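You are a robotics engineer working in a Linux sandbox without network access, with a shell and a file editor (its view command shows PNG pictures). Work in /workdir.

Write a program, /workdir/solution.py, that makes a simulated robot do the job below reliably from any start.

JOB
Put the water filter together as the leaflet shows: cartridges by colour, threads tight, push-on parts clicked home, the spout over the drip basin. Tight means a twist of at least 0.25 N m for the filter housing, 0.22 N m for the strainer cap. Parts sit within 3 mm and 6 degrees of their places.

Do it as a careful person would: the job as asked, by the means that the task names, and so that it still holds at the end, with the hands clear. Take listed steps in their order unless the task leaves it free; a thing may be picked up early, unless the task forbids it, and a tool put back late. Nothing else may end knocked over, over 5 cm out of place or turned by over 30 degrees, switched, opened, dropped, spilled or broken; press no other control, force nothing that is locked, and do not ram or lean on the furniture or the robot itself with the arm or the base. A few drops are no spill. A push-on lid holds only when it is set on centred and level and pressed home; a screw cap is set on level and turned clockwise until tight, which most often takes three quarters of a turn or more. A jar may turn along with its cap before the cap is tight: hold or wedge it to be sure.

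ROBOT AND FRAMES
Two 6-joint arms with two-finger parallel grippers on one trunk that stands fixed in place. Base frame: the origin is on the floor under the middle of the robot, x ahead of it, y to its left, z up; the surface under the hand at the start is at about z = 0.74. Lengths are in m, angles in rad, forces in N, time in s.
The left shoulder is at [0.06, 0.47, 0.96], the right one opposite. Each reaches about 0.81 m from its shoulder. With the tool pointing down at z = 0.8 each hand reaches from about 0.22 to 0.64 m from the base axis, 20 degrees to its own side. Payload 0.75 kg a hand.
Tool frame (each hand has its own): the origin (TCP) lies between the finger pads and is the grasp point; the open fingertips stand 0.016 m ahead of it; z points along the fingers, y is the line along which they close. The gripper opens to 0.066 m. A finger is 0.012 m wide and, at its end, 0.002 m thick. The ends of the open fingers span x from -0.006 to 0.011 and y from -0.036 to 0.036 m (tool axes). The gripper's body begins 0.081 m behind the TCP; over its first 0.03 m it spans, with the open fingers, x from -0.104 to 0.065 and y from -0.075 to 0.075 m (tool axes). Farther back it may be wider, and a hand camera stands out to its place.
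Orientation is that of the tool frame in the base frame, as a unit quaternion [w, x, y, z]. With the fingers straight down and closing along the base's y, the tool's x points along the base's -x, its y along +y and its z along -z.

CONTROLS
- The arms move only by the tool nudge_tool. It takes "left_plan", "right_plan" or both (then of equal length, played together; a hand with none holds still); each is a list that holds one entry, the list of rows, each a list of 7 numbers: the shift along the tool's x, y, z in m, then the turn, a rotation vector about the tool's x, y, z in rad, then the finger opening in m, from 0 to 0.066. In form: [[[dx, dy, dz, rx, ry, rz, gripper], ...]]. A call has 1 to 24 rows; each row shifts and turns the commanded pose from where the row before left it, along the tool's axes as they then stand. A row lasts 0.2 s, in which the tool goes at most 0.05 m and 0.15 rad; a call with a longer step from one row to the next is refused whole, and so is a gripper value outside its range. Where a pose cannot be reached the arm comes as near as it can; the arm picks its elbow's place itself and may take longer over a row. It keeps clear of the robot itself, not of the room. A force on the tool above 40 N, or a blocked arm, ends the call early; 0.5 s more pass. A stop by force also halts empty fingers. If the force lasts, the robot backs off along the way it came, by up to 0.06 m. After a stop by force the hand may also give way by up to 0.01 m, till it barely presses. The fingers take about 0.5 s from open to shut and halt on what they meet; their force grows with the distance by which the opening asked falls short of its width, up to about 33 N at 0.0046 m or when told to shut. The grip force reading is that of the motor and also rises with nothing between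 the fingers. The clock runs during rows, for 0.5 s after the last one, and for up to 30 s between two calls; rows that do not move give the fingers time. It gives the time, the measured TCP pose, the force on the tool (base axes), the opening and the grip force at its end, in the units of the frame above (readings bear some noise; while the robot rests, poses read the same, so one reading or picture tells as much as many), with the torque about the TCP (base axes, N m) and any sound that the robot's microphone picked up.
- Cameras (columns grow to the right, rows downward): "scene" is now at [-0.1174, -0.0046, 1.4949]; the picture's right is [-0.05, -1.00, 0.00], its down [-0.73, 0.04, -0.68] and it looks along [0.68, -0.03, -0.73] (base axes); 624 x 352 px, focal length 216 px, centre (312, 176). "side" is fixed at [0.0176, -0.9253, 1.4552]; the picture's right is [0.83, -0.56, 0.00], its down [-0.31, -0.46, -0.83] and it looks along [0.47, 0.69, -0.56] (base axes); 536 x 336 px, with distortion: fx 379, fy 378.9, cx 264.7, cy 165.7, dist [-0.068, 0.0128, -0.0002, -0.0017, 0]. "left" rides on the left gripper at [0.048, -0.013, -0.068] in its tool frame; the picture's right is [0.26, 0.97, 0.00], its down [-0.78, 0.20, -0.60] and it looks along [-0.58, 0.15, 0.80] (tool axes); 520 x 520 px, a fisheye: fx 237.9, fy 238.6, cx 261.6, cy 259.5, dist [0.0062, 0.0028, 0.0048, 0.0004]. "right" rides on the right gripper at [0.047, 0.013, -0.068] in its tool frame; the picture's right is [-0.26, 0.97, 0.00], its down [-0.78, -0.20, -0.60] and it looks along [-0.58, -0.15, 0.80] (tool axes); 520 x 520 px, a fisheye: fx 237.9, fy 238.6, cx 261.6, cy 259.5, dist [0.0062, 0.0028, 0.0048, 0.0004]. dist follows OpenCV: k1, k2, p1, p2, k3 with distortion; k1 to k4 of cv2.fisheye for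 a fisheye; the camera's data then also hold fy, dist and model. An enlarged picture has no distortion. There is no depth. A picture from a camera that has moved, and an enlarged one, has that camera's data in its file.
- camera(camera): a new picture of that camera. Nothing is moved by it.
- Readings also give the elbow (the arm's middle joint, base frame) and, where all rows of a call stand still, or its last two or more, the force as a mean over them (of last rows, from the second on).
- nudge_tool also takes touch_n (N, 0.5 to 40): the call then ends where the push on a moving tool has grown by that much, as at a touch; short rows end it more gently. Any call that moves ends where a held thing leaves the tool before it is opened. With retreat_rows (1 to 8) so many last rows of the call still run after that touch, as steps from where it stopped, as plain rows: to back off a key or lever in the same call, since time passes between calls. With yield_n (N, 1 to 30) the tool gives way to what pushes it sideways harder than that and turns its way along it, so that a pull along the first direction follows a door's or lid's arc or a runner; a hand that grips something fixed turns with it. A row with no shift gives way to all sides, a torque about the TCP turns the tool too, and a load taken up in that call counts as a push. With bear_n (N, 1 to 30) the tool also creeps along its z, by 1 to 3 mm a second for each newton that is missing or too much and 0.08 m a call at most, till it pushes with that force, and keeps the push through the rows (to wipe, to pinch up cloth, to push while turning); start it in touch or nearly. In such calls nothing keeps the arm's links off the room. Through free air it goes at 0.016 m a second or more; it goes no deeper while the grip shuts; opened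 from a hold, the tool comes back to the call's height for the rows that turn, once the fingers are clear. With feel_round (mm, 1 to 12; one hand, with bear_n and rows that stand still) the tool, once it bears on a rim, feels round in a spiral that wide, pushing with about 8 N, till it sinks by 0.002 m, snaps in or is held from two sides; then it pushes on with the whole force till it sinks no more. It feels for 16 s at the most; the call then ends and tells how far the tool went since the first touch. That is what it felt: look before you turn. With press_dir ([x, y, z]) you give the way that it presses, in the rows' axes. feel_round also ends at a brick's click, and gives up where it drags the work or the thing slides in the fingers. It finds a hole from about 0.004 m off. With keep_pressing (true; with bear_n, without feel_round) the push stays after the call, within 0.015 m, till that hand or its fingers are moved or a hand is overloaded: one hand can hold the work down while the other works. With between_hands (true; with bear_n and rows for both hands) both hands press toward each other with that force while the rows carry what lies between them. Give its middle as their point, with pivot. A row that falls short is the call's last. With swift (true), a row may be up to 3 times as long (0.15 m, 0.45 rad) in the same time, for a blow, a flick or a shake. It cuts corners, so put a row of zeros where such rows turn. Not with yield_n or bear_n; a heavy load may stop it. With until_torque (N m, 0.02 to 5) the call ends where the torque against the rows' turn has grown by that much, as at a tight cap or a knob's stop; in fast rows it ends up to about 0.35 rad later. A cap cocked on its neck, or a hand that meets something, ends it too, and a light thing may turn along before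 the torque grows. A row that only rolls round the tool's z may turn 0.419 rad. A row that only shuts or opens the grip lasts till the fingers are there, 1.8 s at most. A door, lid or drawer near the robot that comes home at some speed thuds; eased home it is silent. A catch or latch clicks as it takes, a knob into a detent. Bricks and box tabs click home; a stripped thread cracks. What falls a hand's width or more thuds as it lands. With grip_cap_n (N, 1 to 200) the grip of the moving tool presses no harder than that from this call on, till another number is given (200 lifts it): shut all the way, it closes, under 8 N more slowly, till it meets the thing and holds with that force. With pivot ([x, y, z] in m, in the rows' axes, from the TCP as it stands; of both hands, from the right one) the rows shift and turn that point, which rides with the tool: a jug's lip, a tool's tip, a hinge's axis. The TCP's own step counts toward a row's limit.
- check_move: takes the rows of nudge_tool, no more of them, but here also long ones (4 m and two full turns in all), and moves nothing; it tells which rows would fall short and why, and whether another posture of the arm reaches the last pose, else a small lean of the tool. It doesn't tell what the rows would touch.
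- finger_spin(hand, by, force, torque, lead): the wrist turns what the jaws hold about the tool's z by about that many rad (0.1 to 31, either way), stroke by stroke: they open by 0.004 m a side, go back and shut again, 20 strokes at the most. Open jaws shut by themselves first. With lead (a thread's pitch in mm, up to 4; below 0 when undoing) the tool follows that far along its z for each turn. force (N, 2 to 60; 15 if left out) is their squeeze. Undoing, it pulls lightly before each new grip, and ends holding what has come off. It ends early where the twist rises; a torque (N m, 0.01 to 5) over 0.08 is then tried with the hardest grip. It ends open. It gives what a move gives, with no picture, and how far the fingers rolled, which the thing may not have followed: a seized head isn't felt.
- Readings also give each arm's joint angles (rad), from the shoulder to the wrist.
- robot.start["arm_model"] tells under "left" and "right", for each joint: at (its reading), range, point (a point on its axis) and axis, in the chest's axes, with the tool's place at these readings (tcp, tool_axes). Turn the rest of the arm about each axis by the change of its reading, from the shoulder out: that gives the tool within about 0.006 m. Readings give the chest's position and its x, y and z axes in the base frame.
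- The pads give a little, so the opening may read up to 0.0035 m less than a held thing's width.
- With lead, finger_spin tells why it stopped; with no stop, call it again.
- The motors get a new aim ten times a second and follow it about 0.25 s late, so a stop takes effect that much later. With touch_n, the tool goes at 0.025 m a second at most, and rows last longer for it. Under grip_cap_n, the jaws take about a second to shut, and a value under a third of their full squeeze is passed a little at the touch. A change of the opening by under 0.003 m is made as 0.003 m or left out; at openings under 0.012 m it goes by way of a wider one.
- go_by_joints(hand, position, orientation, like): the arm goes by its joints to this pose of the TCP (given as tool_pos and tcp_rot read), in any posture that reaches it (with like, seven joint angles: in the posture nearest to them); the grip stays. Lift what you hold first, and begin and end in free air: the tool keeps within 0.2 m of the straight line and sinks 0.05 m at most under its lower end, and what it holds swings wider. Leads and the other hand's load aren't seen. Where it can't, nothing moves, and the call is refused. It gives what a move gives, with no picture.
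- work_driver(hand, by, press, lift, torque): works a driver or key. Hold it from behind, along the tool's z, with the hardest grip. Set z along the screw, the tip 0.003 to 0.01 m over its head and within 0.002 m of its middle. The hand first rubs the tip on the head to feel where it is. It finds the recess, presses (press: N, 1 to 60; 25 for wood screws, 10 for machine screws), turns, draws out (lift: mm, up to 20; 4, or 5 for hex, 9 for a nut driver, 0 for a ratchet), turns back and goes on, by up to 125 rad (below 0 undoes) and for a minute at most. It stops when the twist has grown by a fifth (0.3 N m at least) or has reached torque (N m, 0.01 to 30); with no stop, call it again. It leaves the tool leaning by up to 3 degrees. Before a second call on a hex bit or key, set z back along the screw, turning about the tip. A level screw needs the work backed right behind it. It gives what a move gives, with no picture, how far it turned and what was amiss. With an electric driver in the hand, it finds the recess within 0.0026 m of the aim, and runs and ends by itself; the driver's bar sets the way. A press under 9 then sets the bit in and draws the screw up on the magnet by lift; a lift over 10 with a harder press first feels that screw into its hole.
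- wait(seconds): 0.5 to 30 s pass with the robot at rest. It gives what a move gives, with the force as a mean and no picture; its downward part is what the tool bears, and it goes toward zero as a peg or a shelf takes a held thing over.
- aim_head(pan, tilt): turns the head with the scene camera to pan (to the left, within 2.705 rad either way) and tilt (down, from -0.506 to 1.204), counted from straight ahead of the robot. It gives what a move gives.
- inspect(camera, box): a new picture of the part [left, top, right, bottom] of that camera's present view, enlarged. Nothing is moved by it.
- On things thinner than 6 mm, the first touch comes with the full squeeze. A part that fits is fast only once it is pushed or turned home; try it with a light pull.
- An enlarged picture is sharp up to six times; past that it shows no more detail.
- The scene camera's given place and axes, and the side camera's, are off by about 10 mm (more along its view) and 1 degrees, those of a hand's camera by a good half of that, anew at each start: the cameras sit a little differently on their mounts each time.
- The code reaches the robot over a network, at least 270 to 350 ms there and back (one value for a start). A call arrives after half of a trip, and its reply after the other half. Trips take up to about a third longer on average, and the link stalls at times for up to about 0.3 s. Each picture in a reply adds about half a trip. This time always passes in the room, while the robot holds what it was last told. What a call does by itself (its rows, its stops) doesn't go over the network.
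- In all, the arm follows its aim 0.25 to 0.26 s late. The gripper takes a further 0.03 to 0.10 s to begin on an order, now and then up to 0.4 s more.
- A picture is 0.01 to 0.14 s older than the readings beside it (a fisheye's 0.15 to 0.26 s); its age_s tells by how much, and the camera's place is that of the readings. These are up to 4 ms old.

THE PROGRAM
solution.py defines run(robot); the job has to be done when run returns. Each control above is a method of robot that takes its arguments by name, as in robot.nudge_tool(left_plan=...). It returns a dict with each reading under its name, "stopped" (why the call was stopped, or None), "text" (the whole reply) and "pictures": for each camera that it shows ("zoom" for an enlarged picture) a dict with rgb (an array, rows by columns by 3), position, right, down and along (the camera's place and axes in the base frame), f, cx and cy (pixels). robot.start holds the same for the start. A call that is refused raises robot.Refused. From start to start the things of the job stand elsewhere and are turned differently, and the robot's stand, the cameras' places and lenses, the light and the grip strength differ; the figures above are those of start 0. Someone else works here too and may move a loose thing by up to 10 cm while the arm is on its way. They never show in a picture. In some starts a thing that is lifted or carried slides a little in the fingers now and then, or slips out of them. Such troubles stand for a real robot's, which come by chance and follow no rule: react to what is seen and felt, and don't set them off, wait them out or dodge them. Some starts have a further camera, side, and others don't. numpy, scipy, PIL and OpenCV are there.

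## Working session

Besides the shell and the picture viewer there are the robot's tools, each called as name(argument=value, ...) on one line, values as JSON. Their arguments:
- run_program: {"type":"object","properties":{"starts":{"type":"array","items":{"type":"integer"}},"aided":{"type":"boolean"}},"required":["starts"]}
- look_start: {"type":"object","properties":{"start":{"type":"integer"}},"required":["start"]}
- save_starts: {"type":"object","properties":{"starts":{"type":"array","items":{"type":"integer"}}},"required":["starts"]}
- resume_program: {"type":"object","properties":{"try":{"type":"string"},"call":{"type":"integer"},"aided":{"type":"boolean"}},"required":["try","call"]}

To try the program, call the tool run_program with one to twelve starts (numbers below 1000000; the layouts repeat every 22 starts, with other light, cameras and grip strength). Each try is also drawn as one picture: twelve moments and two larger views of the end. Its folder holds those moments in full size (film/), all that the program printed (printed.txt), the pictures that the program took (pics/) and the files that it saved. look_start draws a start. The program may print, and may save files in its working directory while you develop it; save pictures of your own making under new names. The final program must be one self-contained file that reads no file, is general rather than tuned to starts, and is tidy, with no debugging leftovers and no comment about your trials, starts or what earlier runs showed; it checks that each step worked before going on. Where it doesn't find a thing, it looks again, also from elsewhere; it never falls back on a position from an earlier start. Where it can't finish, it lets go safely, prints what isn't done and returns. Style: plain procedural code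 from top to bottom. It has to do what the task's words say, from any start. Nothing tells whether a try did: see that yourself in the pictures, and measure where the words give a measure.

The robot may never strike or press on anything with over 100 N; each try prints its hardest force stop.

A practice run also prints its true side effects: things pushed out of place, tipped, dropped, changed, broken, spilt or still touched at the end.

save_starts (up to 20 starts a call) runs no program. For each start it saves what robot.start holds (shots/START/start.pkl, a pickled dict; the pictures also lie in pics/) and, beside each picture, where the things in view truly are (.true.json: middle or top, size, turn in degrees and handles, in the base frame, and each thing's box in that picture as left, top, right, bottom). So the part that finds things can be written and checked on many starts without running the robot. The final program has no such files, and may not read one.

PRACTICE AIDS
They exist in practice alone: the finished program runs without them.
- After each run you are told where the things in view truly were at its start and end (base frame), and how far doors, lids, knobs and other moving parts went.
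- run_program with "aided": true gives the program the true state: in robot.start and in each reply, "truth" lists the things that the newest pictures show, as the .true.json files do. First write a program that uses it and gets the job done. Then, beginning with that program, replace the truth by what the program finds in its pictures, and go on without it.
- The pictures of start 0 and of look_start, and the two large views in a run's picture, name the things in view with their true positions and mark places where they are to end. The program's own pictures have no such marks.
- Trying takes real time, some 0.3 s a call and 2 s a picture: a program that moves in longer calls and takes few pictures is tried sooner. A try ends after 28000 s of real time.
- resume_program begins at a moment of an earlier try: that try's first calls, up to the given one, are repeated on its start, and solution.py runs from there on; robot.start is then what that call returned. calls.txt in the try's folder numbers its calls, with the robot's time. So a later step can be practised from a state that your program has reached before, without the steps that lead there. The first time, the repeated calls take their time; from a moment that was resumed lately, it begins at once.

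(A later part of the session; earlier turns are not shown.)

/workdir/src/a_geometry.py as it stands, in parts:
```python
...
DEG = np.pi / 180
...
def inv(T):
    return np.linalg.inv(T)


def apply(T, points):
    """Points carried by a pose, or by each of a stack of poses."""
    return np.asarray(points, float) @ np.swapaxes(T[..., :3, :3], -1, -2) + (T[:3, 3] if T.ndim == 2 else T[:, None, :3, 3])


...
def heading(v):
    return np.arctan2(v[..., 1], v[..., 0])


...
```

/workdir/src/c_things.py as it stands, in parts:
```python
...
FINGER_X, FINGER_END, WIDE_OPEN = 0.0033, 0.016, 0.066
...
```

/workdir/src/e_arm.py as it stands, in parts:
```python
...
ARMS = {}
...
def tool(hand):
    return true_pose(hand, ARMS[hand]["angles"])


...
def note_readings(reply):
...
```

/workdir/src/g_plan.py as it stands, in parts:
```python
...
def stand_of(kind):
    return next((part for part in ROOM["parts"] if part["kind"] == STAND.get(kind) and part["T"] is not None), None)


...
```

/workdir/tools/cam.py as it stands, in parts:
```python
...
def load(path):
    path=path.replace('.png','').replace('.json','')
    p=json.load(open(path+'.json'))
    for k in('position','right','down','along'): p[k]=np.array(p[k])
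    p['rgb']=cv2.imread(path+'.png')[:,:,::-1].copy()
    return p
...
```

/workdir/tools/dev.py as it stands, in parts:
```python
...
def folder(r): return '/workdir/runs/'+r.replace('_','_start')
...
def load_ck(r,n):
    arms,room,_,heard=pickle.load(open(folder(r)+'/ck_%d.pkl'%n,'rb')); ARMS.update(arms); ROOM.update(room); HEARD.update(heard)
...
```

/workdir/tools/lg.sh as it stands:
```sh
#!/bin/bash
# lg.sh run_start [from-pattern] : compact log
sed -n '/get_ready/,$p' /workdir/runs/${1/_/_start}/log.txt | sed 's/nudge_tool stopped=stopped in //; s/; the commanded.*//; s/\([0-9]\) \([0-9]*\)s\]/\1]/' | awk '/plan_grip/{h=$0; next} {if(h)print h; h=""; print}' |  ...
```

```bash
cd /workdir && tools/lg.sh 028_149 130 | grep -v "^ *File\|survey" | sed -n '2,32p'; echo ...; tools/lg.sh 028_149 130 | grep -v "^ *File\|survey" | sed -n '/^\[370\]/,$p' | grep -E "plan_grip|take|find_again|draw|shift" | head -40; cat tools/pics.py
```

```text
[51] plan_grip ring (484 -442 758) right w58 0/75 via (360 -30 742) c8.6
[59] take True gap 26.9 true 481 -448 798 t0 y-91
   [60] row 10 (right hand): the held thing left the tool
[62] still_held LOST
[62] put_down None
[70] find_again ring (483 -287 759)t17
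[70] plan_grip ring (483 -287 759)t17 right w58 13/-55 via (360 -30 742) c9.7
[80] take True gap 28.1 true 480 -293 762 t22 y-94
[82] still_held LOST
[82] put_down None
[91] find_again ring (485 -290 759)t17
[91] plan_grip ring (485 -290 759)t17 right w58 13/-56 via (360 -30 742) c9.7
[100] take True gap 27.3 true 504 -272 754 t18 y-65
   [101] row 12 (right hand): the held thing left the tool
[103] still_held LOST
[103] put_down None
[111] find_again ring (547 -225 741)
[111] plan_grip ring (547 -225 741) right w58 0/107 via (360 -30 742) c9.4
[118] push 4 F (-7 -4 8) moved (-0.2 0.0 0.0)
[120] take True gap 27.3 true 547 -229 782 t179 y105
[132] put_down (357 -31 742)
[132] plan_grip ring (357 -31 742) left w58 14/0 via None c1.9
[145] push 4 F (-2 3 7) moved (0.2 -0.2 -0.1)
[147] take True gap 27.3 true 356 -33 780 t180 y74
[158] lower 15/-5 c3 -0.2 of 15 (-0.5 2.0 26.5)(-0.9 -0.1 19.2)(0.9 -0.2 -0.2) 
[163] seated True (0.9 -0.5 -0.3) t0.0 turn 10 true 560 115 776 t180 y90 bias (-0.6 -0.4 0.5)
[163] mount_part ring True =====
[163] plan_grip ring (513 -270 746)t20 right w58 17/26 via None c4.9
[174] push 4 F (0 -0 2) moved (-2.3 0.0 -4.0)
   [176] row 5 (right hand): the held thing left the tool
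[177] slide HELD BACK (0.2 0.5 -9.1)
...
[374] take False gap 65.5 true 513 -282 748 t11 y-77
[382] find_again ring (490 -267 777)t13
[382] plan_grip ring (490 -267 777)t13 right w58 16/10 via None c1.7
[385] take False gap 65.5 true 513 -282 748 t11 y-77
[385] plan_grip ring (517 -278 746)t11 right w58 12/3 via None c2.2
[398] take False gap 65.9 true 513 -285 748 t11 y-78
[406] find_again ring (496 -271 771)t12
[406] plan_grip ring (496 -271 771)t12 right w58 11/-28 via None c1.9
[409] take False gap 65.9 true 513 -285 748 t11 y-78
[409] plan_grip ring (516 -281 749)t12 right w58 10/9 via None c2.0
[423] take False gap 65.9 true 515 -284 748 t11 y-81
[431] find_again ring (499 -272 768)t12
[431] plan_grip ring (499 -272 768)t12 right w58 11/54 via None c1.9
[434] take False gap 65.9 true 515 -284 748 t11 y-81
[434] plan_grip ring (518 -280 746)t10 right w58 12/4 via None c2.2
[445] take False gap 65.5 true 514 -285 748 t11 y-83
[453] find_again ring (495 -270 773)t12
[453] plan_grip ring (495 -270 773)t12 right w58 18/-18 via None c1.8
[456] take False gap 65.5 true 514 -285 748 t11 y-83
[456] plan_grip ring (519 -281 746)t10 right w58 12/5 via None c2.1
[467] take False gap 65.9 true 512 -285 748 t11 y-84
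[475] find_again ring (517 -281 745)t10
[475] plan_grip ring (517 -281 745)t10 right w58 12/7 via None c2.3
[486] take False gap 65.5 true 512 -285 748 t11 y-83
[494] find_again ring (493 -271 772)t13
[494] plan_grip ring (493 -271 772)t13 right w58 18/-20 via None c1.8
[497] take False gap 65.5 true 512 -285 748 t11 y-83
[497] plan_grip ring (516 -281 746)t11 right w58 12/2 via None c2.2
[508] take False gap 65.5 true 512 -285 748 t11 y-84
[516] find_again ring (492 -270 774)t13
[516] plan_grip ring (492 -270 774)t13 right w58 17/-5 via None c1.7
[519] take False gap 65.5 true 512 -285 748 t11 y-84
[519] plan_grip ring (517 -281 746)t10 right w58 12/4 via None c2.2
[532] take False gap 65.5 true 512 -285 748 t11 y-83
[540] find_again ring (495 -272 770)t12
[540] plan_grip ring (495 -272 770)t12 right w58 18/-19 via None c1.9
[543] take False gap 65.5 true 512 -285 748 t11 y-83
[543] plan_grip ring (516 -281 746)t11 right w58 12/3 via None c2.2
[555] take False gap 65.9 true 511 -285 748 t11 y-82
[563] find_again ring (491 -270 775)t13
import sys,glob,cv2,numpy as np
sys.path.insert(0,'/workdir/tools'); from picmap import pic_of
# pics.py size cols run_start:call ...
S=int(sys.argv[1]); ims=[]
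for a in sys.argv[3:]:
    r,ns=a.split(':')
    for n in ns.split(','):
        f=pic_of(r,n); im=cv2.imread(f)
        if im.shape[0]==im.shape[1]: im=im[::-1,::-1]
        im=cv2.convertScaleAbs(cv2.resize(im,None,fx=S/max(im.shape),fy=S/max(im.shape),interpolation=cv2.INTER_AREA),alpha=1.3); cv2.putText(im,'%s:%s'%(r,n),(3,14),0,0.45,(0,255,255),1,cv2.LINE_AA); ims.append(im)
c=int(sys.argv[2]); W=np.zeros((S*((len(ims)+c-1)//c),S*c,3),np.uint8)
for k,i in enumerate(ims): W[k//c*S:k//c*S+i.shape[0],k%c*S:k%c*S+i.shape[1]]=i
cv2.imwrite('/workdir/view/a.png',W)
```

```bash
cd /workdir && grep -E "camera|inspect" runs/028_start149/calls.txt | awk '{print $1}' | awk '$1>70 && $1<400' | tr '\n' ' '; sed -n '/\[363/,$p' runs/028_start149/log.txt | sed -n '4,16p' | cut -c1-150
```

```text
72 73 86 87 88 89 90 91 93 94 106 107 108 109 110 111 113 114 122 138 139 150 151 154 155 162 163 167 168 181 182 183 184 185 186 188 191 192 193 194 195 196 198 199 201 205 206 207 208 209 210 212 213 225 226 227 228 229 230 232 233 236 237 250 251 252 253 254 255 257 258 269 270 271 272 273 274 276 277 279 280 294 295 296 297 298 299 302 303 318 319 320 321 322 323 326 327 338 339 342 343 345 346 351 352 354 355 362 363 365 366 377 378 379 380 381 382 384 385 387 388 [370 812s] push 4 F (3 1 6) moved (-0.7 0.3 -2.6)
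   [372] nudge_tool stopped=stopped in row 5 (right hand): the held thing left the tool; the commanded pose is now the  
[373 818s] slide HELD BACK (0.6 0.5 -7.9)
[374 820s] still_held LOST
[374 820s] take False gap 65.5 true 513 -282 748 t11 y-77
[382 825s] survey 4s ring(490 -267 777)t13
[382 825s] find_again ring (490 -267 777)t13
[382 825s] plan_grip ring (490 -267 777)t13 right w58 16/10 via None c1.7
[385 836s] locate False (490 -267 777)t13 -> (517 -278 746)t11
[385 836s] take False gap 65.5 true 513 -282 748 t11 y-77
[385 836s] plan_grip ring (517 -278 746)t11 right w58 12/3 via None c2.2
[394 853s] push 4 F (2 -0 7) moved (-0.3 -0.7 -0.9)
   [396] nudge_tool stopped=stopped in row 4 (right hand): the held thing left the tool; the commanded pose is now the  
```

```bash
cd /workdir && python3 tools/pics.py 390 4 028_149:72,73,93,94,167,168,365,366 && python3 - <<'E'
import pickle,numpy as np
C=pickle.load(open('/workdir/runs/028_start149/calls.pkl','rb'))
for c in C:
    if 54<=c['n']<=62 or 76<=c['n']<=82 or 367<=c['n']<=374:
        r=c['reply']
        if 'right_tool_pos' not in r: continue
        p=np.array(r['right_tool_pos']); ts=[t for t in r.get('truth') or [] if 'ring' in t['name']]
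        t=min(ts,key=lambda t:np.linalg.norm(t['centre']-p)) if ts else None
        print(c['n'],np.round(p*1e3),'gap %.1f grip %.1f'%(r['right_finger_gap']*1e3,r['right_grasp_force']),'F',np.round(r['right_ft_force']),t and (np.round(np.array(t['centre'])*1e3),t['tilt']),{k:v for k,v in c['kw'].items() if 'plan' not in k})
E
```

```text
55 [ 486. -446.  806.] gap 65.9 grip 0.1 F [0. 1. 3.] (array([ 481., -447.,  759.]), 0) {}
56 [ 486. -446.  770.] gap 65.9 grip 0.0 F [0. 1. 3.] (array([ 481., -447.,  759.]), 0) {}
57 [ 485. -446.  769.] gap 65.9 grip 0.0 F [1. 1. 2.] (array([ 481., -447.,  759.]), 0) {}
58 [ 483. -446.  769.] gap 27.3 grip 7.1 F [-2.  1.  3.] (array([ 481., -447.,  759.]), 0) {'grip_cap_n': 8}
59 [ 483. -448.  808.] gap 26.9 grip 7.1 F [ 0.  0. -4.] (array([ 481., -448.,  798.]), 0) {}
60 [ 476. -220.  833.] gap 28.9 grip 0.1 F [-2. -2.  2.] (array([ 487., -260.,  753.]), 24) {}
61 [ 476. -220.  833.] gap 14.0 grip 0.1 F [ 1.  1. -0.] (array([ 487., -260.,  753.]), 24) {'hand': 'right', 'position': [0.4797772290379044, -0.21750462171791876, 0.8446099065386602], 'like': [0.5385306500651634, 0.5982490631836185, 0.0, 1.420581079940591, 0.008159312129586435, 1.1162426234242895, -0.23393874952682772], 'orientation': [0.002665227469204608, -0.3750498461732927, 0.9269916440393646, 0.004123266802291093]}
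62 [ 476. -220.  833.] gap 65.5 grip 0.0 F [ 3.  1. -1.] (array([ 487., -260.,  753.]), 24) {'grip_cap_n': 200}
76 [ 485. -281.  777.] gap 65.5 grip 0.1 F [-8. -1. 14.] (array([ 481., -288.,  766.]), 34) {}
77 [ 486. -281.  777.] gap 65.5 grip 0.1 F [-5.  1. 15.] (array([ 481., -289.,  765.]), 34) {}
78 [ 486. -281.  777.] gap 65.5 grip 0.1 F [ 3.  8. 16.] (array([ 482., -289.,  765.]), 33) {}
79 [ 487. -284.  777.] gap 58.5 grip 5.6 F [ 1.  5. 19.] (array([ 481., -291.,  765.]), 33) {'grip_cap_n': 8}
80 [ 488. -286.  815.] gap 28.1 grip 0.1 F [-0.  0. -3.] (array([ 480., -293.,  762.]), 22) {}
81 [364. -31. 798.] gap 0.0 grip 7.6 F [ 4.  9. -3.] (array([ 497., -261.,  753.]), 23) {}
82 [364. -31. 798.] gap 65.9 grip 0.0 F [ 5.  8. -4.] (array([ 497., -261.,  753.]), 23) {'grip_cap_n': 200}
367 [ 508. -285.  793.] gap 65.9 grip 0.0 F [-7. -3.  2.] (array([ 511., -282.,  748.]), 12) {}
368 [ 514. -280.  760.] gap 65.9 grip 0.1 F [-6. -3.  2.] (array([ 511., -282.,  748.]), 12) {}
369 [ 514. -280.  758.] gap 65.9 grip 0.1 F [3. 1. 6.] (array([ 511., -282.,  748.]), 12) {}
370 [ 514. -280.  758.] gap 65.9 grip 0.0 F [-3. -1. -0.] (array([ 511., -282.,  748.]), 12) {}
371 [ 515. -279.  758.] gap 57.3 grip 7.0 F [3. 1. 0.] (array([ 511., -282.,  748.]), 12) {'grip_cap_n': 8}
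372 [ 516. -278.  790.] gap 25.0 grip 0.0 F [-0.  0.  0.] (array([ 513., -282.,  748.]), 11) {}
373 [ 515. -278.  790.] gap 10.1 grip 0.0 F [-2. -1. -0.] (array([ 513., -282.,  748.]), 11) {'hand': 'right', 'position': [0.5215529884438849, -0.2757780190385722, 0.8015629765622359], 'like': [0.36873570038643755, 0.60372708854898, 0.0, 1.594255626563074, 0.10856373114118897, 0.753173557561334, -0.5201695617640464], 'orientation': [0.09774131649510091, -0.3949978387675254, 0.9128567386307455, 0.03340534620726564]}
374 [ 516. -278.  790.] gap 65.5 grip 0.1 F [ 1.  0. -0.] (array([ 513., -282.,  748.]), 11) {'grip_cap_n': 200}
```

View /workdir/view/a.png

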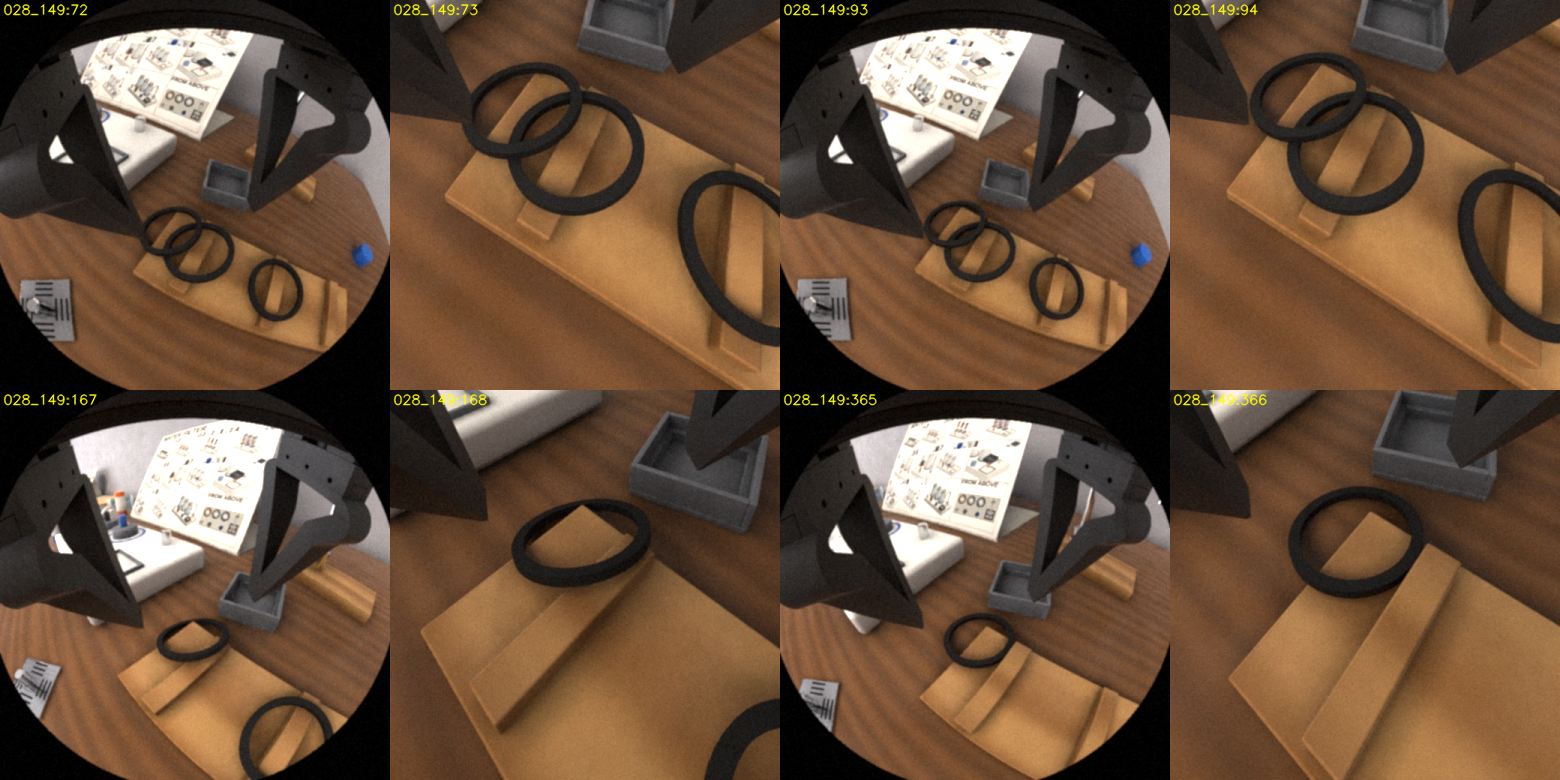

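```bash
cd /workdir && cat > /tmp/t4.py <<'E'
exec(open('/workdir/tools/dev.py').read())
load_ck('028_149',363)
C=pickle.load(open(folder('028_149')+'/calls.pkl','rb'))
board=stand_of('ring')['T']; print('board',board[:3,3],heading(board[:3,0])/DEG)
for c in C:
    if c['n']>163 and c['kw'].get('grip_cap_n')==8:
        note_readings(dict(c['reply'],heard=None)); T=tool('right'); p=T[:3,3]
        t=min([t for t in c['reply']['truth'] if 'ring' in t['name']],key=lambda t:np.linalg.norm(t['centre']-p))
        tips=apply(T,[(FINGER_X,s*ARMS['right']['gap']/2,FINGER_END) for s in(1,-1)])
        print(c['n'],'gap %.0f'%(ARMS['right']['gap']*1e3),'tips in board',np.round(apply(inv(board),tips)*1e3).astype(int).tolist(),'ring',np.round(apply(inv(board),np.array(t['centre']))*1e3),t['tilt'])
E
python3 /tmp/t4.py | head -9; for s in 134 132; do tools/lg.sh 028_$s 135 | sed -n '/mount_part grid True/,$p' | grep -v "survey\|widest_swing" | head -42; done
```

```text
board [ 0.4789 -0.3892  0.7382] -1.6170704163443506
175 gap 57 tips in board [[2, 141, 7], [51, 113, 10]] ring [ 21. 120.  16.] 25
219 gap 57 tips in board [[2, 135, 5], [52, 109, 10]] ring [ 22. 115.  15.] 22
245 gap 29 tips in board [[29, 6, 20], [8, -13, 18]] ring [-7. 22. 17.] 11
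263 gap 57 tips in board [[0, 120, 7], [50, 94, 11]] ring [20. 99. 15.] 23
288 gap 0 tips in board [[-10, 26, 20], [-10, 26, 20]] ring [-28.  23.  12.] 0
311 gap 27 tips in board [[-38, 34, 14], [-13, 44, 14]] ring [-26.  32.  12.] 0
333 gap 27 tips in board [[75, 168, 8], [102, 173, 9]] ring [ 87. 167.   5.] 0
371 gap 57 tips in board [[12, 133, 4], [57, 97, 6]] ring [ 29. 108.  11.] 12
[1001] mount_part grid True =====
[1001] plan_grip spout (717 -351 754) right w25 54/40 via None c16.2
[1017] see_grip (-0.9 -0.2 -5.5)(-0.1 -19.0 0.0)
[1017] line_up NONE
[1028] put_down (717 -351 757)t17
[1028] plan_grip spout (717 -351 757)t17 right w10 33/-29 via None c8.8
[1032] locate False (717 -351 757)t17 -> (701 -323 764)t93
[1032] take False gap 65.6 true 763 -407 759 t100 y163
[1032] plan_grip spout (701 -323 764)t93 right w25 26/-28 via (300 -0 754)t93 c22.8 6s
[1035] locate False (701 -323 764)t93 -> (724 -333 763)t98
[1035] take False gap 65.6 true 763 -407 759 t100 y163
[1035] plan_grip spout (724 -333 763)t98 right w25 29/-30 via (300 -0 754)t93 c25.1 6s
[1038] take False gap 65.6 true 763 -407 759 t100 y163
[1038] plan_grip spout (727 -335 764)t99 right w25 36/-30 via (360 -0 754)t93 c27.4 6s
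[1052] see_grip (-11.5 -0.1 -3.9)(-0.3 5.5 -0.6)
[1054] see_grip (4.2 -2.1 -9.8)(-1.5 10.4 -2.4)
[1065] put_down (362 1 754)t93
[1065] plan_grip spout (362 1 754)t93 right w10 34/-91 via None c15.7
[1076] take True gap 23.5 true 330 71 773 t112 y-48
   [1077] row 24 (right hand): the held thing left the tool
[1079] still_held LOST
[1089] find_again spout (557 -114 787)t98
[1089] plan_grip spout (557 -114 787)t98 NONE
[1089] draw spout NONE (557 -114 787)t98 true 458 -151 767 t96 y-114 -> (557 -114 787)t98 true 458 -151 767 t96 y-114
[1089] mount_part spout False =====
end [1091] 2587s cpu 532
[1041] mount_part grid True =====
[1041] plan_grip spout (664 -350 754) right w25 54/39 via None c16.1
[1056] see_grip (-1.2 0.2 -2.8)(-0.2 1.2 -0.8)
[1056] see_base HIDDEN
[1065] see_base HIDDEN
   [1067] row 6 (right hand): the force on the tool passed its limit at 40 N (the reading  
[1068] lower 51/-39 c12 19.0 of 19 (3.7 7.7 39.2)(5.1 7.8 38.6)(9.9 8.0 39.5) true 542 -208 891 t6 y-63
[1074] see_base HIDDEN
   [1079] row 7 (right hand): the force on the tool passed its limit at 40 N (the reading  
[1080] lower 51/-39 c9 19.0 of 19 (2.6 2.7 36.6)(3.4 2.6 36.2)(5.8 4.1 36.0) true 539 -212 889 t7 y-64
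   [1085] row 8 (right hand): the force on the tool passed its limit at 40 N (the reading  
[1086] lower 51/-38 c3 19.0 of 19 (1.7 5.3 35.2)(2.1 5.4 34.4)(5.3 6.8 34.2) true 539 -210 889 t6 y-64
[1092] see_base HIDDEN
[1095] see_base HIDDEN
[1098] see_base HIDDEN
   [1100] row 6 (right hand): the force on the tool passed its limit at 40 N (the reading  
[1101] lower 51/-39 c12 19.0 of 19 (3.9 5.0 39.2)(4.8 5.1 38.7)(6.9 6.0 38.8) true 540 -210 890 t6 y-64
   [1109] row 8 (right hand): the force on the tool passed its limit at 40 N (the reading  
[1110] lower 50/-39 c6 19.0 of 19 (2.4 5.7 36.0)(3.5 5.4 35.3)(7.0 6.6 34.9) true 541 -210 890 t6 y-64
[1113] see_base HIDDEN
[1116] see_base HIDDEN
[1119] see_base HIDDEN
   [1124] row 4 (right hand): the force on the tool passed its limit at 40 N (the reading  
[1125] lower 50/-39 c12 41.8 of 19 (3.7 2.5 42.4)(4.7 2.2 41.8)(5.1 3.2 41.8) true 539 -210 890 t5 y-64
[1128] see_base HIDDEN
[1131] see_base HIDDEN
[1134] see_base HIDDEN
[1137] see_base HIDDEN
   [1139] row 6 (right hand): the force on the tool passed its limit at 40 N (the reading  
[1140] lower 50/-39 c12 19.0 of 19 (2.9 4.6 37.3)(3.1 4.5 36.5)(5.6 5.6 36.6) true 537 -210 888 t6 y-64
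[1143] see_base HIDDEN
[1143] line_up NONE
[1154] put_down (658 -354 756)
[1154] plan_grip spout (658 -354 756) right w10 63/19 via None c16.4
[1158] locate False (658 -354 756) -> (636 -272 754)t94
[1158] take False gap 65.7 true 577 -309 750 t93 y52
[1158] plan_grip spout (636 -272 754)t94 right w25 20/4 via (270 -0 754)t93 c22.9 6s
[1161] locate False (636 -272 754)t94 -> (650 -261 751)t99
[1161] take False gap 65.7 true 577 -309 750 t93 y52
[1161] plan_grip spout (650 -261 751)t99 NONE
[1161] draw spout NONE (650 -261 751)t99 true 577 -309 750 t93 y52 -> (650 -261 751)t99 true 577 -309 750 t93 y52
[1161] mount_part spout False =====
```

```bash
cd /workdir; ls; wc -l src/*.py
```

```text
exp
pics
runs
shots
solution.py
src
src_027.tgz
start0
tools
view
   104 src/a_geometry.py
   109 src/b_solids.py
   165 src/c_things.py
   144 src/d_pictures.py
   325 src/e_arm.py
   165 src/f_find.py
   268 src/g_plan.py
   237 src/h_survey.py
   236 src/i_handling.py
   119 src/ia_freeing.py
   361 src/j_mounting.py
    85 src/k_run.py
  2318 total
```

```bash
cd /workdir; cat src/g_plan.py
```

```text
# ---------------------------------------------------------------- planning: postures, grips and ways

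ROOM = dict(parts=[])
BACK_OFF, LIFT, REGRIP_COST = 0.055, 0.04, 6
LOWEST, HIGHEST = np.array([-2.9, -1.7, 0.52, -2.7, 0.22, -2.9]), np.array([2.9, 1.185, 2.95, 2.7, 2.08, 2.9])
SPARE = np.array([0, 0.025, 0.15, 0.25, 0.1, 0.1])


def leaning(azimuth, lean):
    """The tool's axes when it points down and, by lean, outwards along azimuth."""
    return rot_z(azimuth) @ rot_y(-lean) @ DOWNWARD


def rest_angles(hand):
    return solve_chain(hand, pose([0.27, -0.62 * SIDE[hand], 1.1], leaning(-35 * DEG * SIDE[hand], 0)))


def strain(angles, lenient=False):
    """How awkward postures are; infinite where the arm cannot take them. Plans keep a margin that a lenient check gives up."""
    _, _, elbow, forearm, wrist, roll = np.moveaxis(angles, -1, 0)
    fine = ((angles > LOWEST - lenient * SPARE) & (angles < HIGHEST + lenient * SPARE)).all(-1)
    cost = (np.maximum(1 - elbow, 0) / 0.35) ** 2 + (np.maximum(0.55 - wrist, 0) / 0.22) ** 2 + (forearm / 1.8) ** 2 + (roll / 2.8) ** 4
    return np.where(fine, cost, np.inf)


def within_reach(hand, T):
    """Angles for pose T, drawn in towards the shoulder and stood more upright as far as it takes."""
    inward = unit((shoulder(hand) - T[:3, 3]) * [1, 1, 0])
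    tried = [(shift + 0.12 * share, pose(T[:3, 3] + shift * inward, turn(share * turn_vector(turn_onto(T[:3, 2], -UP))) @ T[:3, :3]))
             for shift in np.arange(-0.06, 0.4, 0.01) for share in (0, 0.25, 0.5, 1)]
    angles = angles_for(hand, np.array([T for _, T in tried]))
    return angles[np.argmin(np.array([abs(change) for change, _ in tried]) + 0.01 * strain(angles))]


def loose_parts(kind=None):
    return [part for part in ROOM["parts"] if kind in (None, part["kind"]) and not part["on"] and part["kind"] not in FIXTURES]


def shape_of(part):
    return moved(part["T"], SHAPES[part["kind"]])


def whereabouts(part):
    """Where a part is or, if it has gone missing, where it last was; None if it was never seen."""
    return part["last"] if part["T"] is None else part["T"]


def stand_of(kind):
    return next((part for part in ROOM["parts"] if part["kind"] == STAND.get(kind) and part["T"] is not None), None)


def rests_on(stand, part):
    if stand is None or STAND.get(part["kind"]) != stand["kind"] or whereabouts(part) is None:
        return False
    return any(np.linalg.norm((whereabouts(stand) @ T - whereabouts(part))[:3, 3]) < 0.012 for T in ON_STAND[part["kind"]])


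def surroundings(*left_out):
    """The solids of everything on the table, but for some parts and what the hands hold."""
    held = [arm["holds"] for arm in ARMS.values()]
    parts = [part for part in ROOM["parts"] if part["T"] is not None and not any(part is other for other in [*left_out, *held])]
    return TRUNK + moved(ROOM["base"], BASE) + [solid for part in parts for solid in shape_of(part)]


def clearance(tools, balls, solids, floor=TABLE_TOP):
    """For each of a stack of poses, how far the balls that ride with it stay from the solids and the table."""
    points = apply(tools, balls[:, :3])
    flat = points.reshape(-1, 3)
    gap = flat[:, 2] - floor
    for s in solids:
        near = np.flatnonzero(np.sum((flat - s["T"][:3, 3]) ** 2, 1) < (bulk(s) + 0.075) ** 2)
        gap[near] = np.minimum(gap[near], distance_to([s], flat[near]))
    return (gap.reshape(points.shape[:2]) - balls[:, 3]).min(1)


def part_balls(kind, T=np.eye(4)):
    """Points on a part's surface, as balls of no size."""
    return np.pad(apply(T, surface_points(kind)), ((0, 0), (0, 1)))


def opening_for(width):
    return min(width + 0.018, WIDE_OPEN)


@functools.cache
def grips(kind):
    """All ways to grip a part: the tool's poses in the part's frame, the widths, and what each is good for."""
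    found = []
    for middle, closing, width, depth, use in grip_lines(kind):
        across = unit(UP - closing[2] * closing) if closing[2] < 0.9 else np.eye(3)[0]
        for sign in (1, -1)[:1 + (len(spins(kind)) == 1)]:
            axes = np.stack([np.cross(sign * closing, -across), sign * closing, -across], 1)
            leans = np.arange(-180, 180, 7.5) * DEG
            to_low_corner = np.clip(leans / (15 * DEG), -1, 1)[:, None] * [0.003 * (kind == "ring"), 0, 0]
            tools = pose(middle, axes @ rot_y(leans)) @ pose([-FINGER_X, 0, -depth] + to_low_corner)
            balls = hand_balls(opening_for(width))
            room = np.min([clearance(tools @ pose([0, 0, -back]), balls, SHAPES[kind], -1) for back in (0, 0.015, 0.03, BACK_OFF)], 0)
            body = np.min([clearance(tools @ pose([0, 0, -back]), balls[20:], SHAPES[kind], -1) for back in (0, 0.03, BACK_OFF)], 0)
            found += [(T, width, use) for T in tools[(room > 0.003) & (body > (0.012 if kind == "spout" else 0))]]
    return [np.array(column) for column in zip(*found)]


def tool_costs(hand, tools, width, solids, rise, lenient=False):
    """What it costs to have the tool at each of these poses, to lift it by rise and to back it off with open fingers."""
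    cost, margin = np.full(len(tools), np.inf), -0.003 if lenient else 0.002
    some = (tools[:, 2, 2] < -0.1) & (abs(tools[:, 2, 1]) < 0.87)
    cost[some] = sum(share * strain(angles_for(hand, T), lenient) for share, T in
                     ((1, tools[some]), (0.3, tools[some] @ pose([0, 0, -BACK_OFF])), (0.5, shifted(tools[some], rise * UP))))
    some = np.isfinite(cost)
    if some.any():
        at, balls = tools[some], hand_balls(opening_for(width))
        tips = clearance(at, balls[:8], solids)
        body = np.min([clearance(at, balls[8:], solids), clearance(shifted(at, rise / 2 * UP), balls, solids)]
                      + [clearance(at @ pose([0, 0, -back]), balls, solids) for back in (BACK_OFF / 2, BACK_OFF)], 0)
        lean = np.arccos(np.minimum(-at[:, 2, 2], 1))
        cost[some] += (lean / (45 * DEG)) ** 3 + 6 * at[:, 2, 1] ** 2 + 2 * np.maximum(at[:, 2, 0], 0) ** 0.5
        cost[some] += np.where((tips > margin - 0.0055) & (body > margin), (np.maximum(0.016 - body, 0) / 0.008) ** 2, np.inf)
    return cost


def grip_costs(hand, kind, T, solids, wanted, rise=LIFT):
    """What each of the wanted grips costs with the part at T, at its best spin; and the tool's pose for it."""
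    tools, widths, _ = grips(kind)
    tools = T @ pose(R=rot_z(spins(kind))) @ tools[:, None]
    cost = np.full(tools.shape[:2], np.inf)
    for width in np.unique(widths[wanted]):
        some = wanted & (widths == width)
        cost[some] = tool_costs(hand, tools[some].reshape(-1, 4, 4), width, solids, rise).reshape(some.sum(), -1)
    return cost.min(1), tools[np.arange(len(cost)), cost.argmin(1)]


def take_costs(part, solids):
    """What each grip on a part costs each hand where the part is, and the tool's poses for them."""
    wanted = grips(part["kind"])[2] != TURNING
    return map(np.array, zip(*[grip_costs(hand, part["kind"], part["T"], solids, wanted, lift_for(part)) for hand in SIDE]))


def seat_of(part):
    return ROOM["base"] @ part["seat"]


def seatings(part):
    """The poses in which a part may be put on, each with its cost: spout and elbow can be swivelled once they are on."""
    yaws = dict(spout=(0, 30, 60, 90), elbow=(0, -45, 45, 90)).get(part["kind"], (0,))
    return [(seat_of(part) @ pose(R=rot_z(yaw * DEG)), (2.5 + abs(yaw) / 45) * (yaw != 0)) for yaw in yaws]


def headroom(part):
    """How high over its seat a part is brought in."""
    return HEADROOM.get(part["kind"], part["sink"] + 0.03)


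def lift_for(part):
    """How far a part is lifted when it is taken: right off its seat if it is on there."""
    on_seat = "seat" in part and np.linalg.norm((part["T"] - seat_of(part))[:2, 3]) < 0.02
    return max(headroom(part), LIFT) if on_seat else LIFT


def upright(T):
    return T[2, 2] > 0.9


def resting_places(kind, lying, solids):
    """Free places where a part can be set down between two grips, standing or lying."""
    ways = [T[:3, :3] for T in ways_to_rest(kind, lying)[::(6 if kind == "spout" else 3) if lying else 2]]
    count = 1 if lying else 8 if len(ways) == 1 else 3
    places = []
    for R in ways:
        spots = shifted(on_table(kind, R), grid_of(np.arange(0.24, 0.6, 0.03), np.arange(-0.42, 0.43, 0.03)))
        free = clearance(spots, part_balls(kind), solids, -1)
        worth = np.minimum(free, 0.06) - 0.1 * np.hypot(spots[:, 0, 3] - 0.36, spots[:, 1, 3])
        chosen = []
        for k in np.argsort(-worth):
            if free[k] > 0.02 and len(chosen) < count and all(np.linalg.norm(spots[k, :3, 3] - T[:3, 3]) > 0.07 for T in chosen):
                chosen.append(spots[k])
        places += chosen
    return places


def places_for(part, solids):
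    """Free places for a part: standing, and also lying if it lies now or can't stand."""
    standing = resting_places(part["kind"], False, solids)
    return standing + ([] if standing and upright(part["T"]) else resting_places(part["kind"], True, solids))


def plan_grip(part):
    """The next move of a part: the hand, the tool's pose, the grip's width, where to set it down (None: on its seat), the cost."""
    kind, solids = part["kind"], surroundings(part)
    if kind == "ring" and stand_of(kind) is not None:
        solids = solids + moved(stand_of(kind)["T"], RIB_ENDS)
    in_part, widths, uses = grips(kind)
    slanting = (kind != "spout") * (np.maximum(np.arccos(np.clip(-in_part[:, 2, 2], -1, 1)) - 45 * DEG, 0) / (6 * DEG)) ** 2
    here, tools = take_costs(part, solids)
    if np.isinf(here.min()):
        return None
    onward = np.min([[grip_costs(hand, kind, T, solids, uses == MOUNTING, headroom(part))[0] + extra for hand in SIDE]
                     for T, extra in seatings(part)], 0) + slanting
    via, places = np.full(onward.shape, -1), []
    if (here + onward).min() > (100 if kind == "spout" else REGRIP_COST + 1):
        places = places_for(part, solids)
        useful = np.isfinite(here).any(0) | (uses == MOUNTING) | (uses == MOVING) & (kind == "elbow")
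        there = np.array([[grip_costs(hand, kind, T, solids, useful)[0] for hand in SIDE] for T in places])
        for _ in range(2 if places else 0):
            through = there + (there + onward).min((1, 2), keepdims=True) + REGRIP_COST
            via = np.where(through.min(0) < onward, through.argmin(0), via)
            onward = np.minimum(onward, through.min(0))
    best = np.unravel_index(np.argmin(here + onward), here.shape)
    if np.isinf(here[best] + onward[best]):
        return None
    return list(SIDE)[best[0]], tools[best], widths[best[1]], places[via[best]] if via[best] >= 0 else None, (here + onward)[best]


def way_clearance(hand, path, solids):
    """How far the hand, what it holds and the forearm stay from everything along a path of angles."""
    arm = ARMS[hand]
    balls = hand_balls(max(arm["gap"], arm["opening"]))
    if arm["holds"] is not None:
        balls = np.vstack([balls, part_balls(arm["holds"]["kind"], arm["grip"])])
    joints = chain(hand, path)[1] + arm["faults"][12:15]
    forearm = pose(joints[:, 3], np.eye(3)), pose((joints[:, 3] + joints[:, 2]) / 2, np.eye(3))
    return np.min([clearance(true_pose(hand, path), balls, solids)]
                  + [clearance(T, np.array([[0, 0, 0, 0.045]]), solids) for T in forearm], 0)


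def plan_way(hand, goal):
    """Joint angles to pass on the way to the angles goal: straight there if that is clear, else over the top."""
    start, solids = ARMS[hand]["angles"], surroundings()
    ends = true_pose(hand, np.array([start, goal]))
    ways = [[start, goal]]
    for height in (0.86, 0.92, 0.98, 1.05, 1.12):
        for inward in (0, 0.1):
            over = [within_reach(hand, shifted(T, max(height - T[2, 3], 0) * UP + inward * unit((shoulder(hand) - T[:3, 3]) * [1, 1, 0])))
                    for T in ends]
            ways += [[start, over[0], goal], [start, over[1], goal], [start, *over, goal]]
    at_ends = np.minimum(way_clearance(hand, np.array([start, goal]), solids), 0.03)
    best = (-np.inf, None)
    for way in ways:
        path = np.vstack([np.linspace(a, b, int(abs(b - a).max() / 0.06) + 8) for a, b in zip(way, way[1:])])
        places = true_pose(hand, path)[:, :3, 3]
        wanted = np.min([np.minimum(end + 0.3 * np.linalg.norm(places - T[:3, 3], axis=1), 0.03) for end, T in zip(at_ends, ends)], 0)
        short = (way_clearance(hand, path, solids) - wanted).min()
        if short > -0.002:
            return way
        best = max(best, (short, way), key=lambda option: option[0])
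    return best[1]


def travel(robot, hand, angles):
    """Takes the hand to these angles, clear of everything; the other arm makes way first.

    Over many calls the commanded pose drifts from the noted aim; where the arm shows that, the aim is set anew.
    """
    for other in ARMS:
        if other != hand:
            park(robot, other)
    arm, way = ARMS[hand], plan_way(hand, angles)
    pace, bias = 1.0 if arm["holds"] is None else 0.8, arm["bias"]
    reply = follow(robot, hand, np.vstack([joint_line(hand, a, b, pace) for a, b in zip(way, way[1:]) if abs(b - a).max() > 1e-4]))
    if not reply["stopped"] and abs(arm["angles"] - angles + bias).max() > 0.035:
        settle_aim(robot, hand, angles - lag(hand, angles, 0))


def park(robot, hand):
    if abs(ARMS[hand]["angles"] - rest_angles(hand)).max() < 0.1:
        return
    way = plan_way(hand, rest_angles(hand))
    follow(robot, hand, np.vstack([joint_line(hand, a, b) for a, b in zip(way, way[1:])]), rest=0)
    settle_aim(robot, hand, rest_angles(hand))
```

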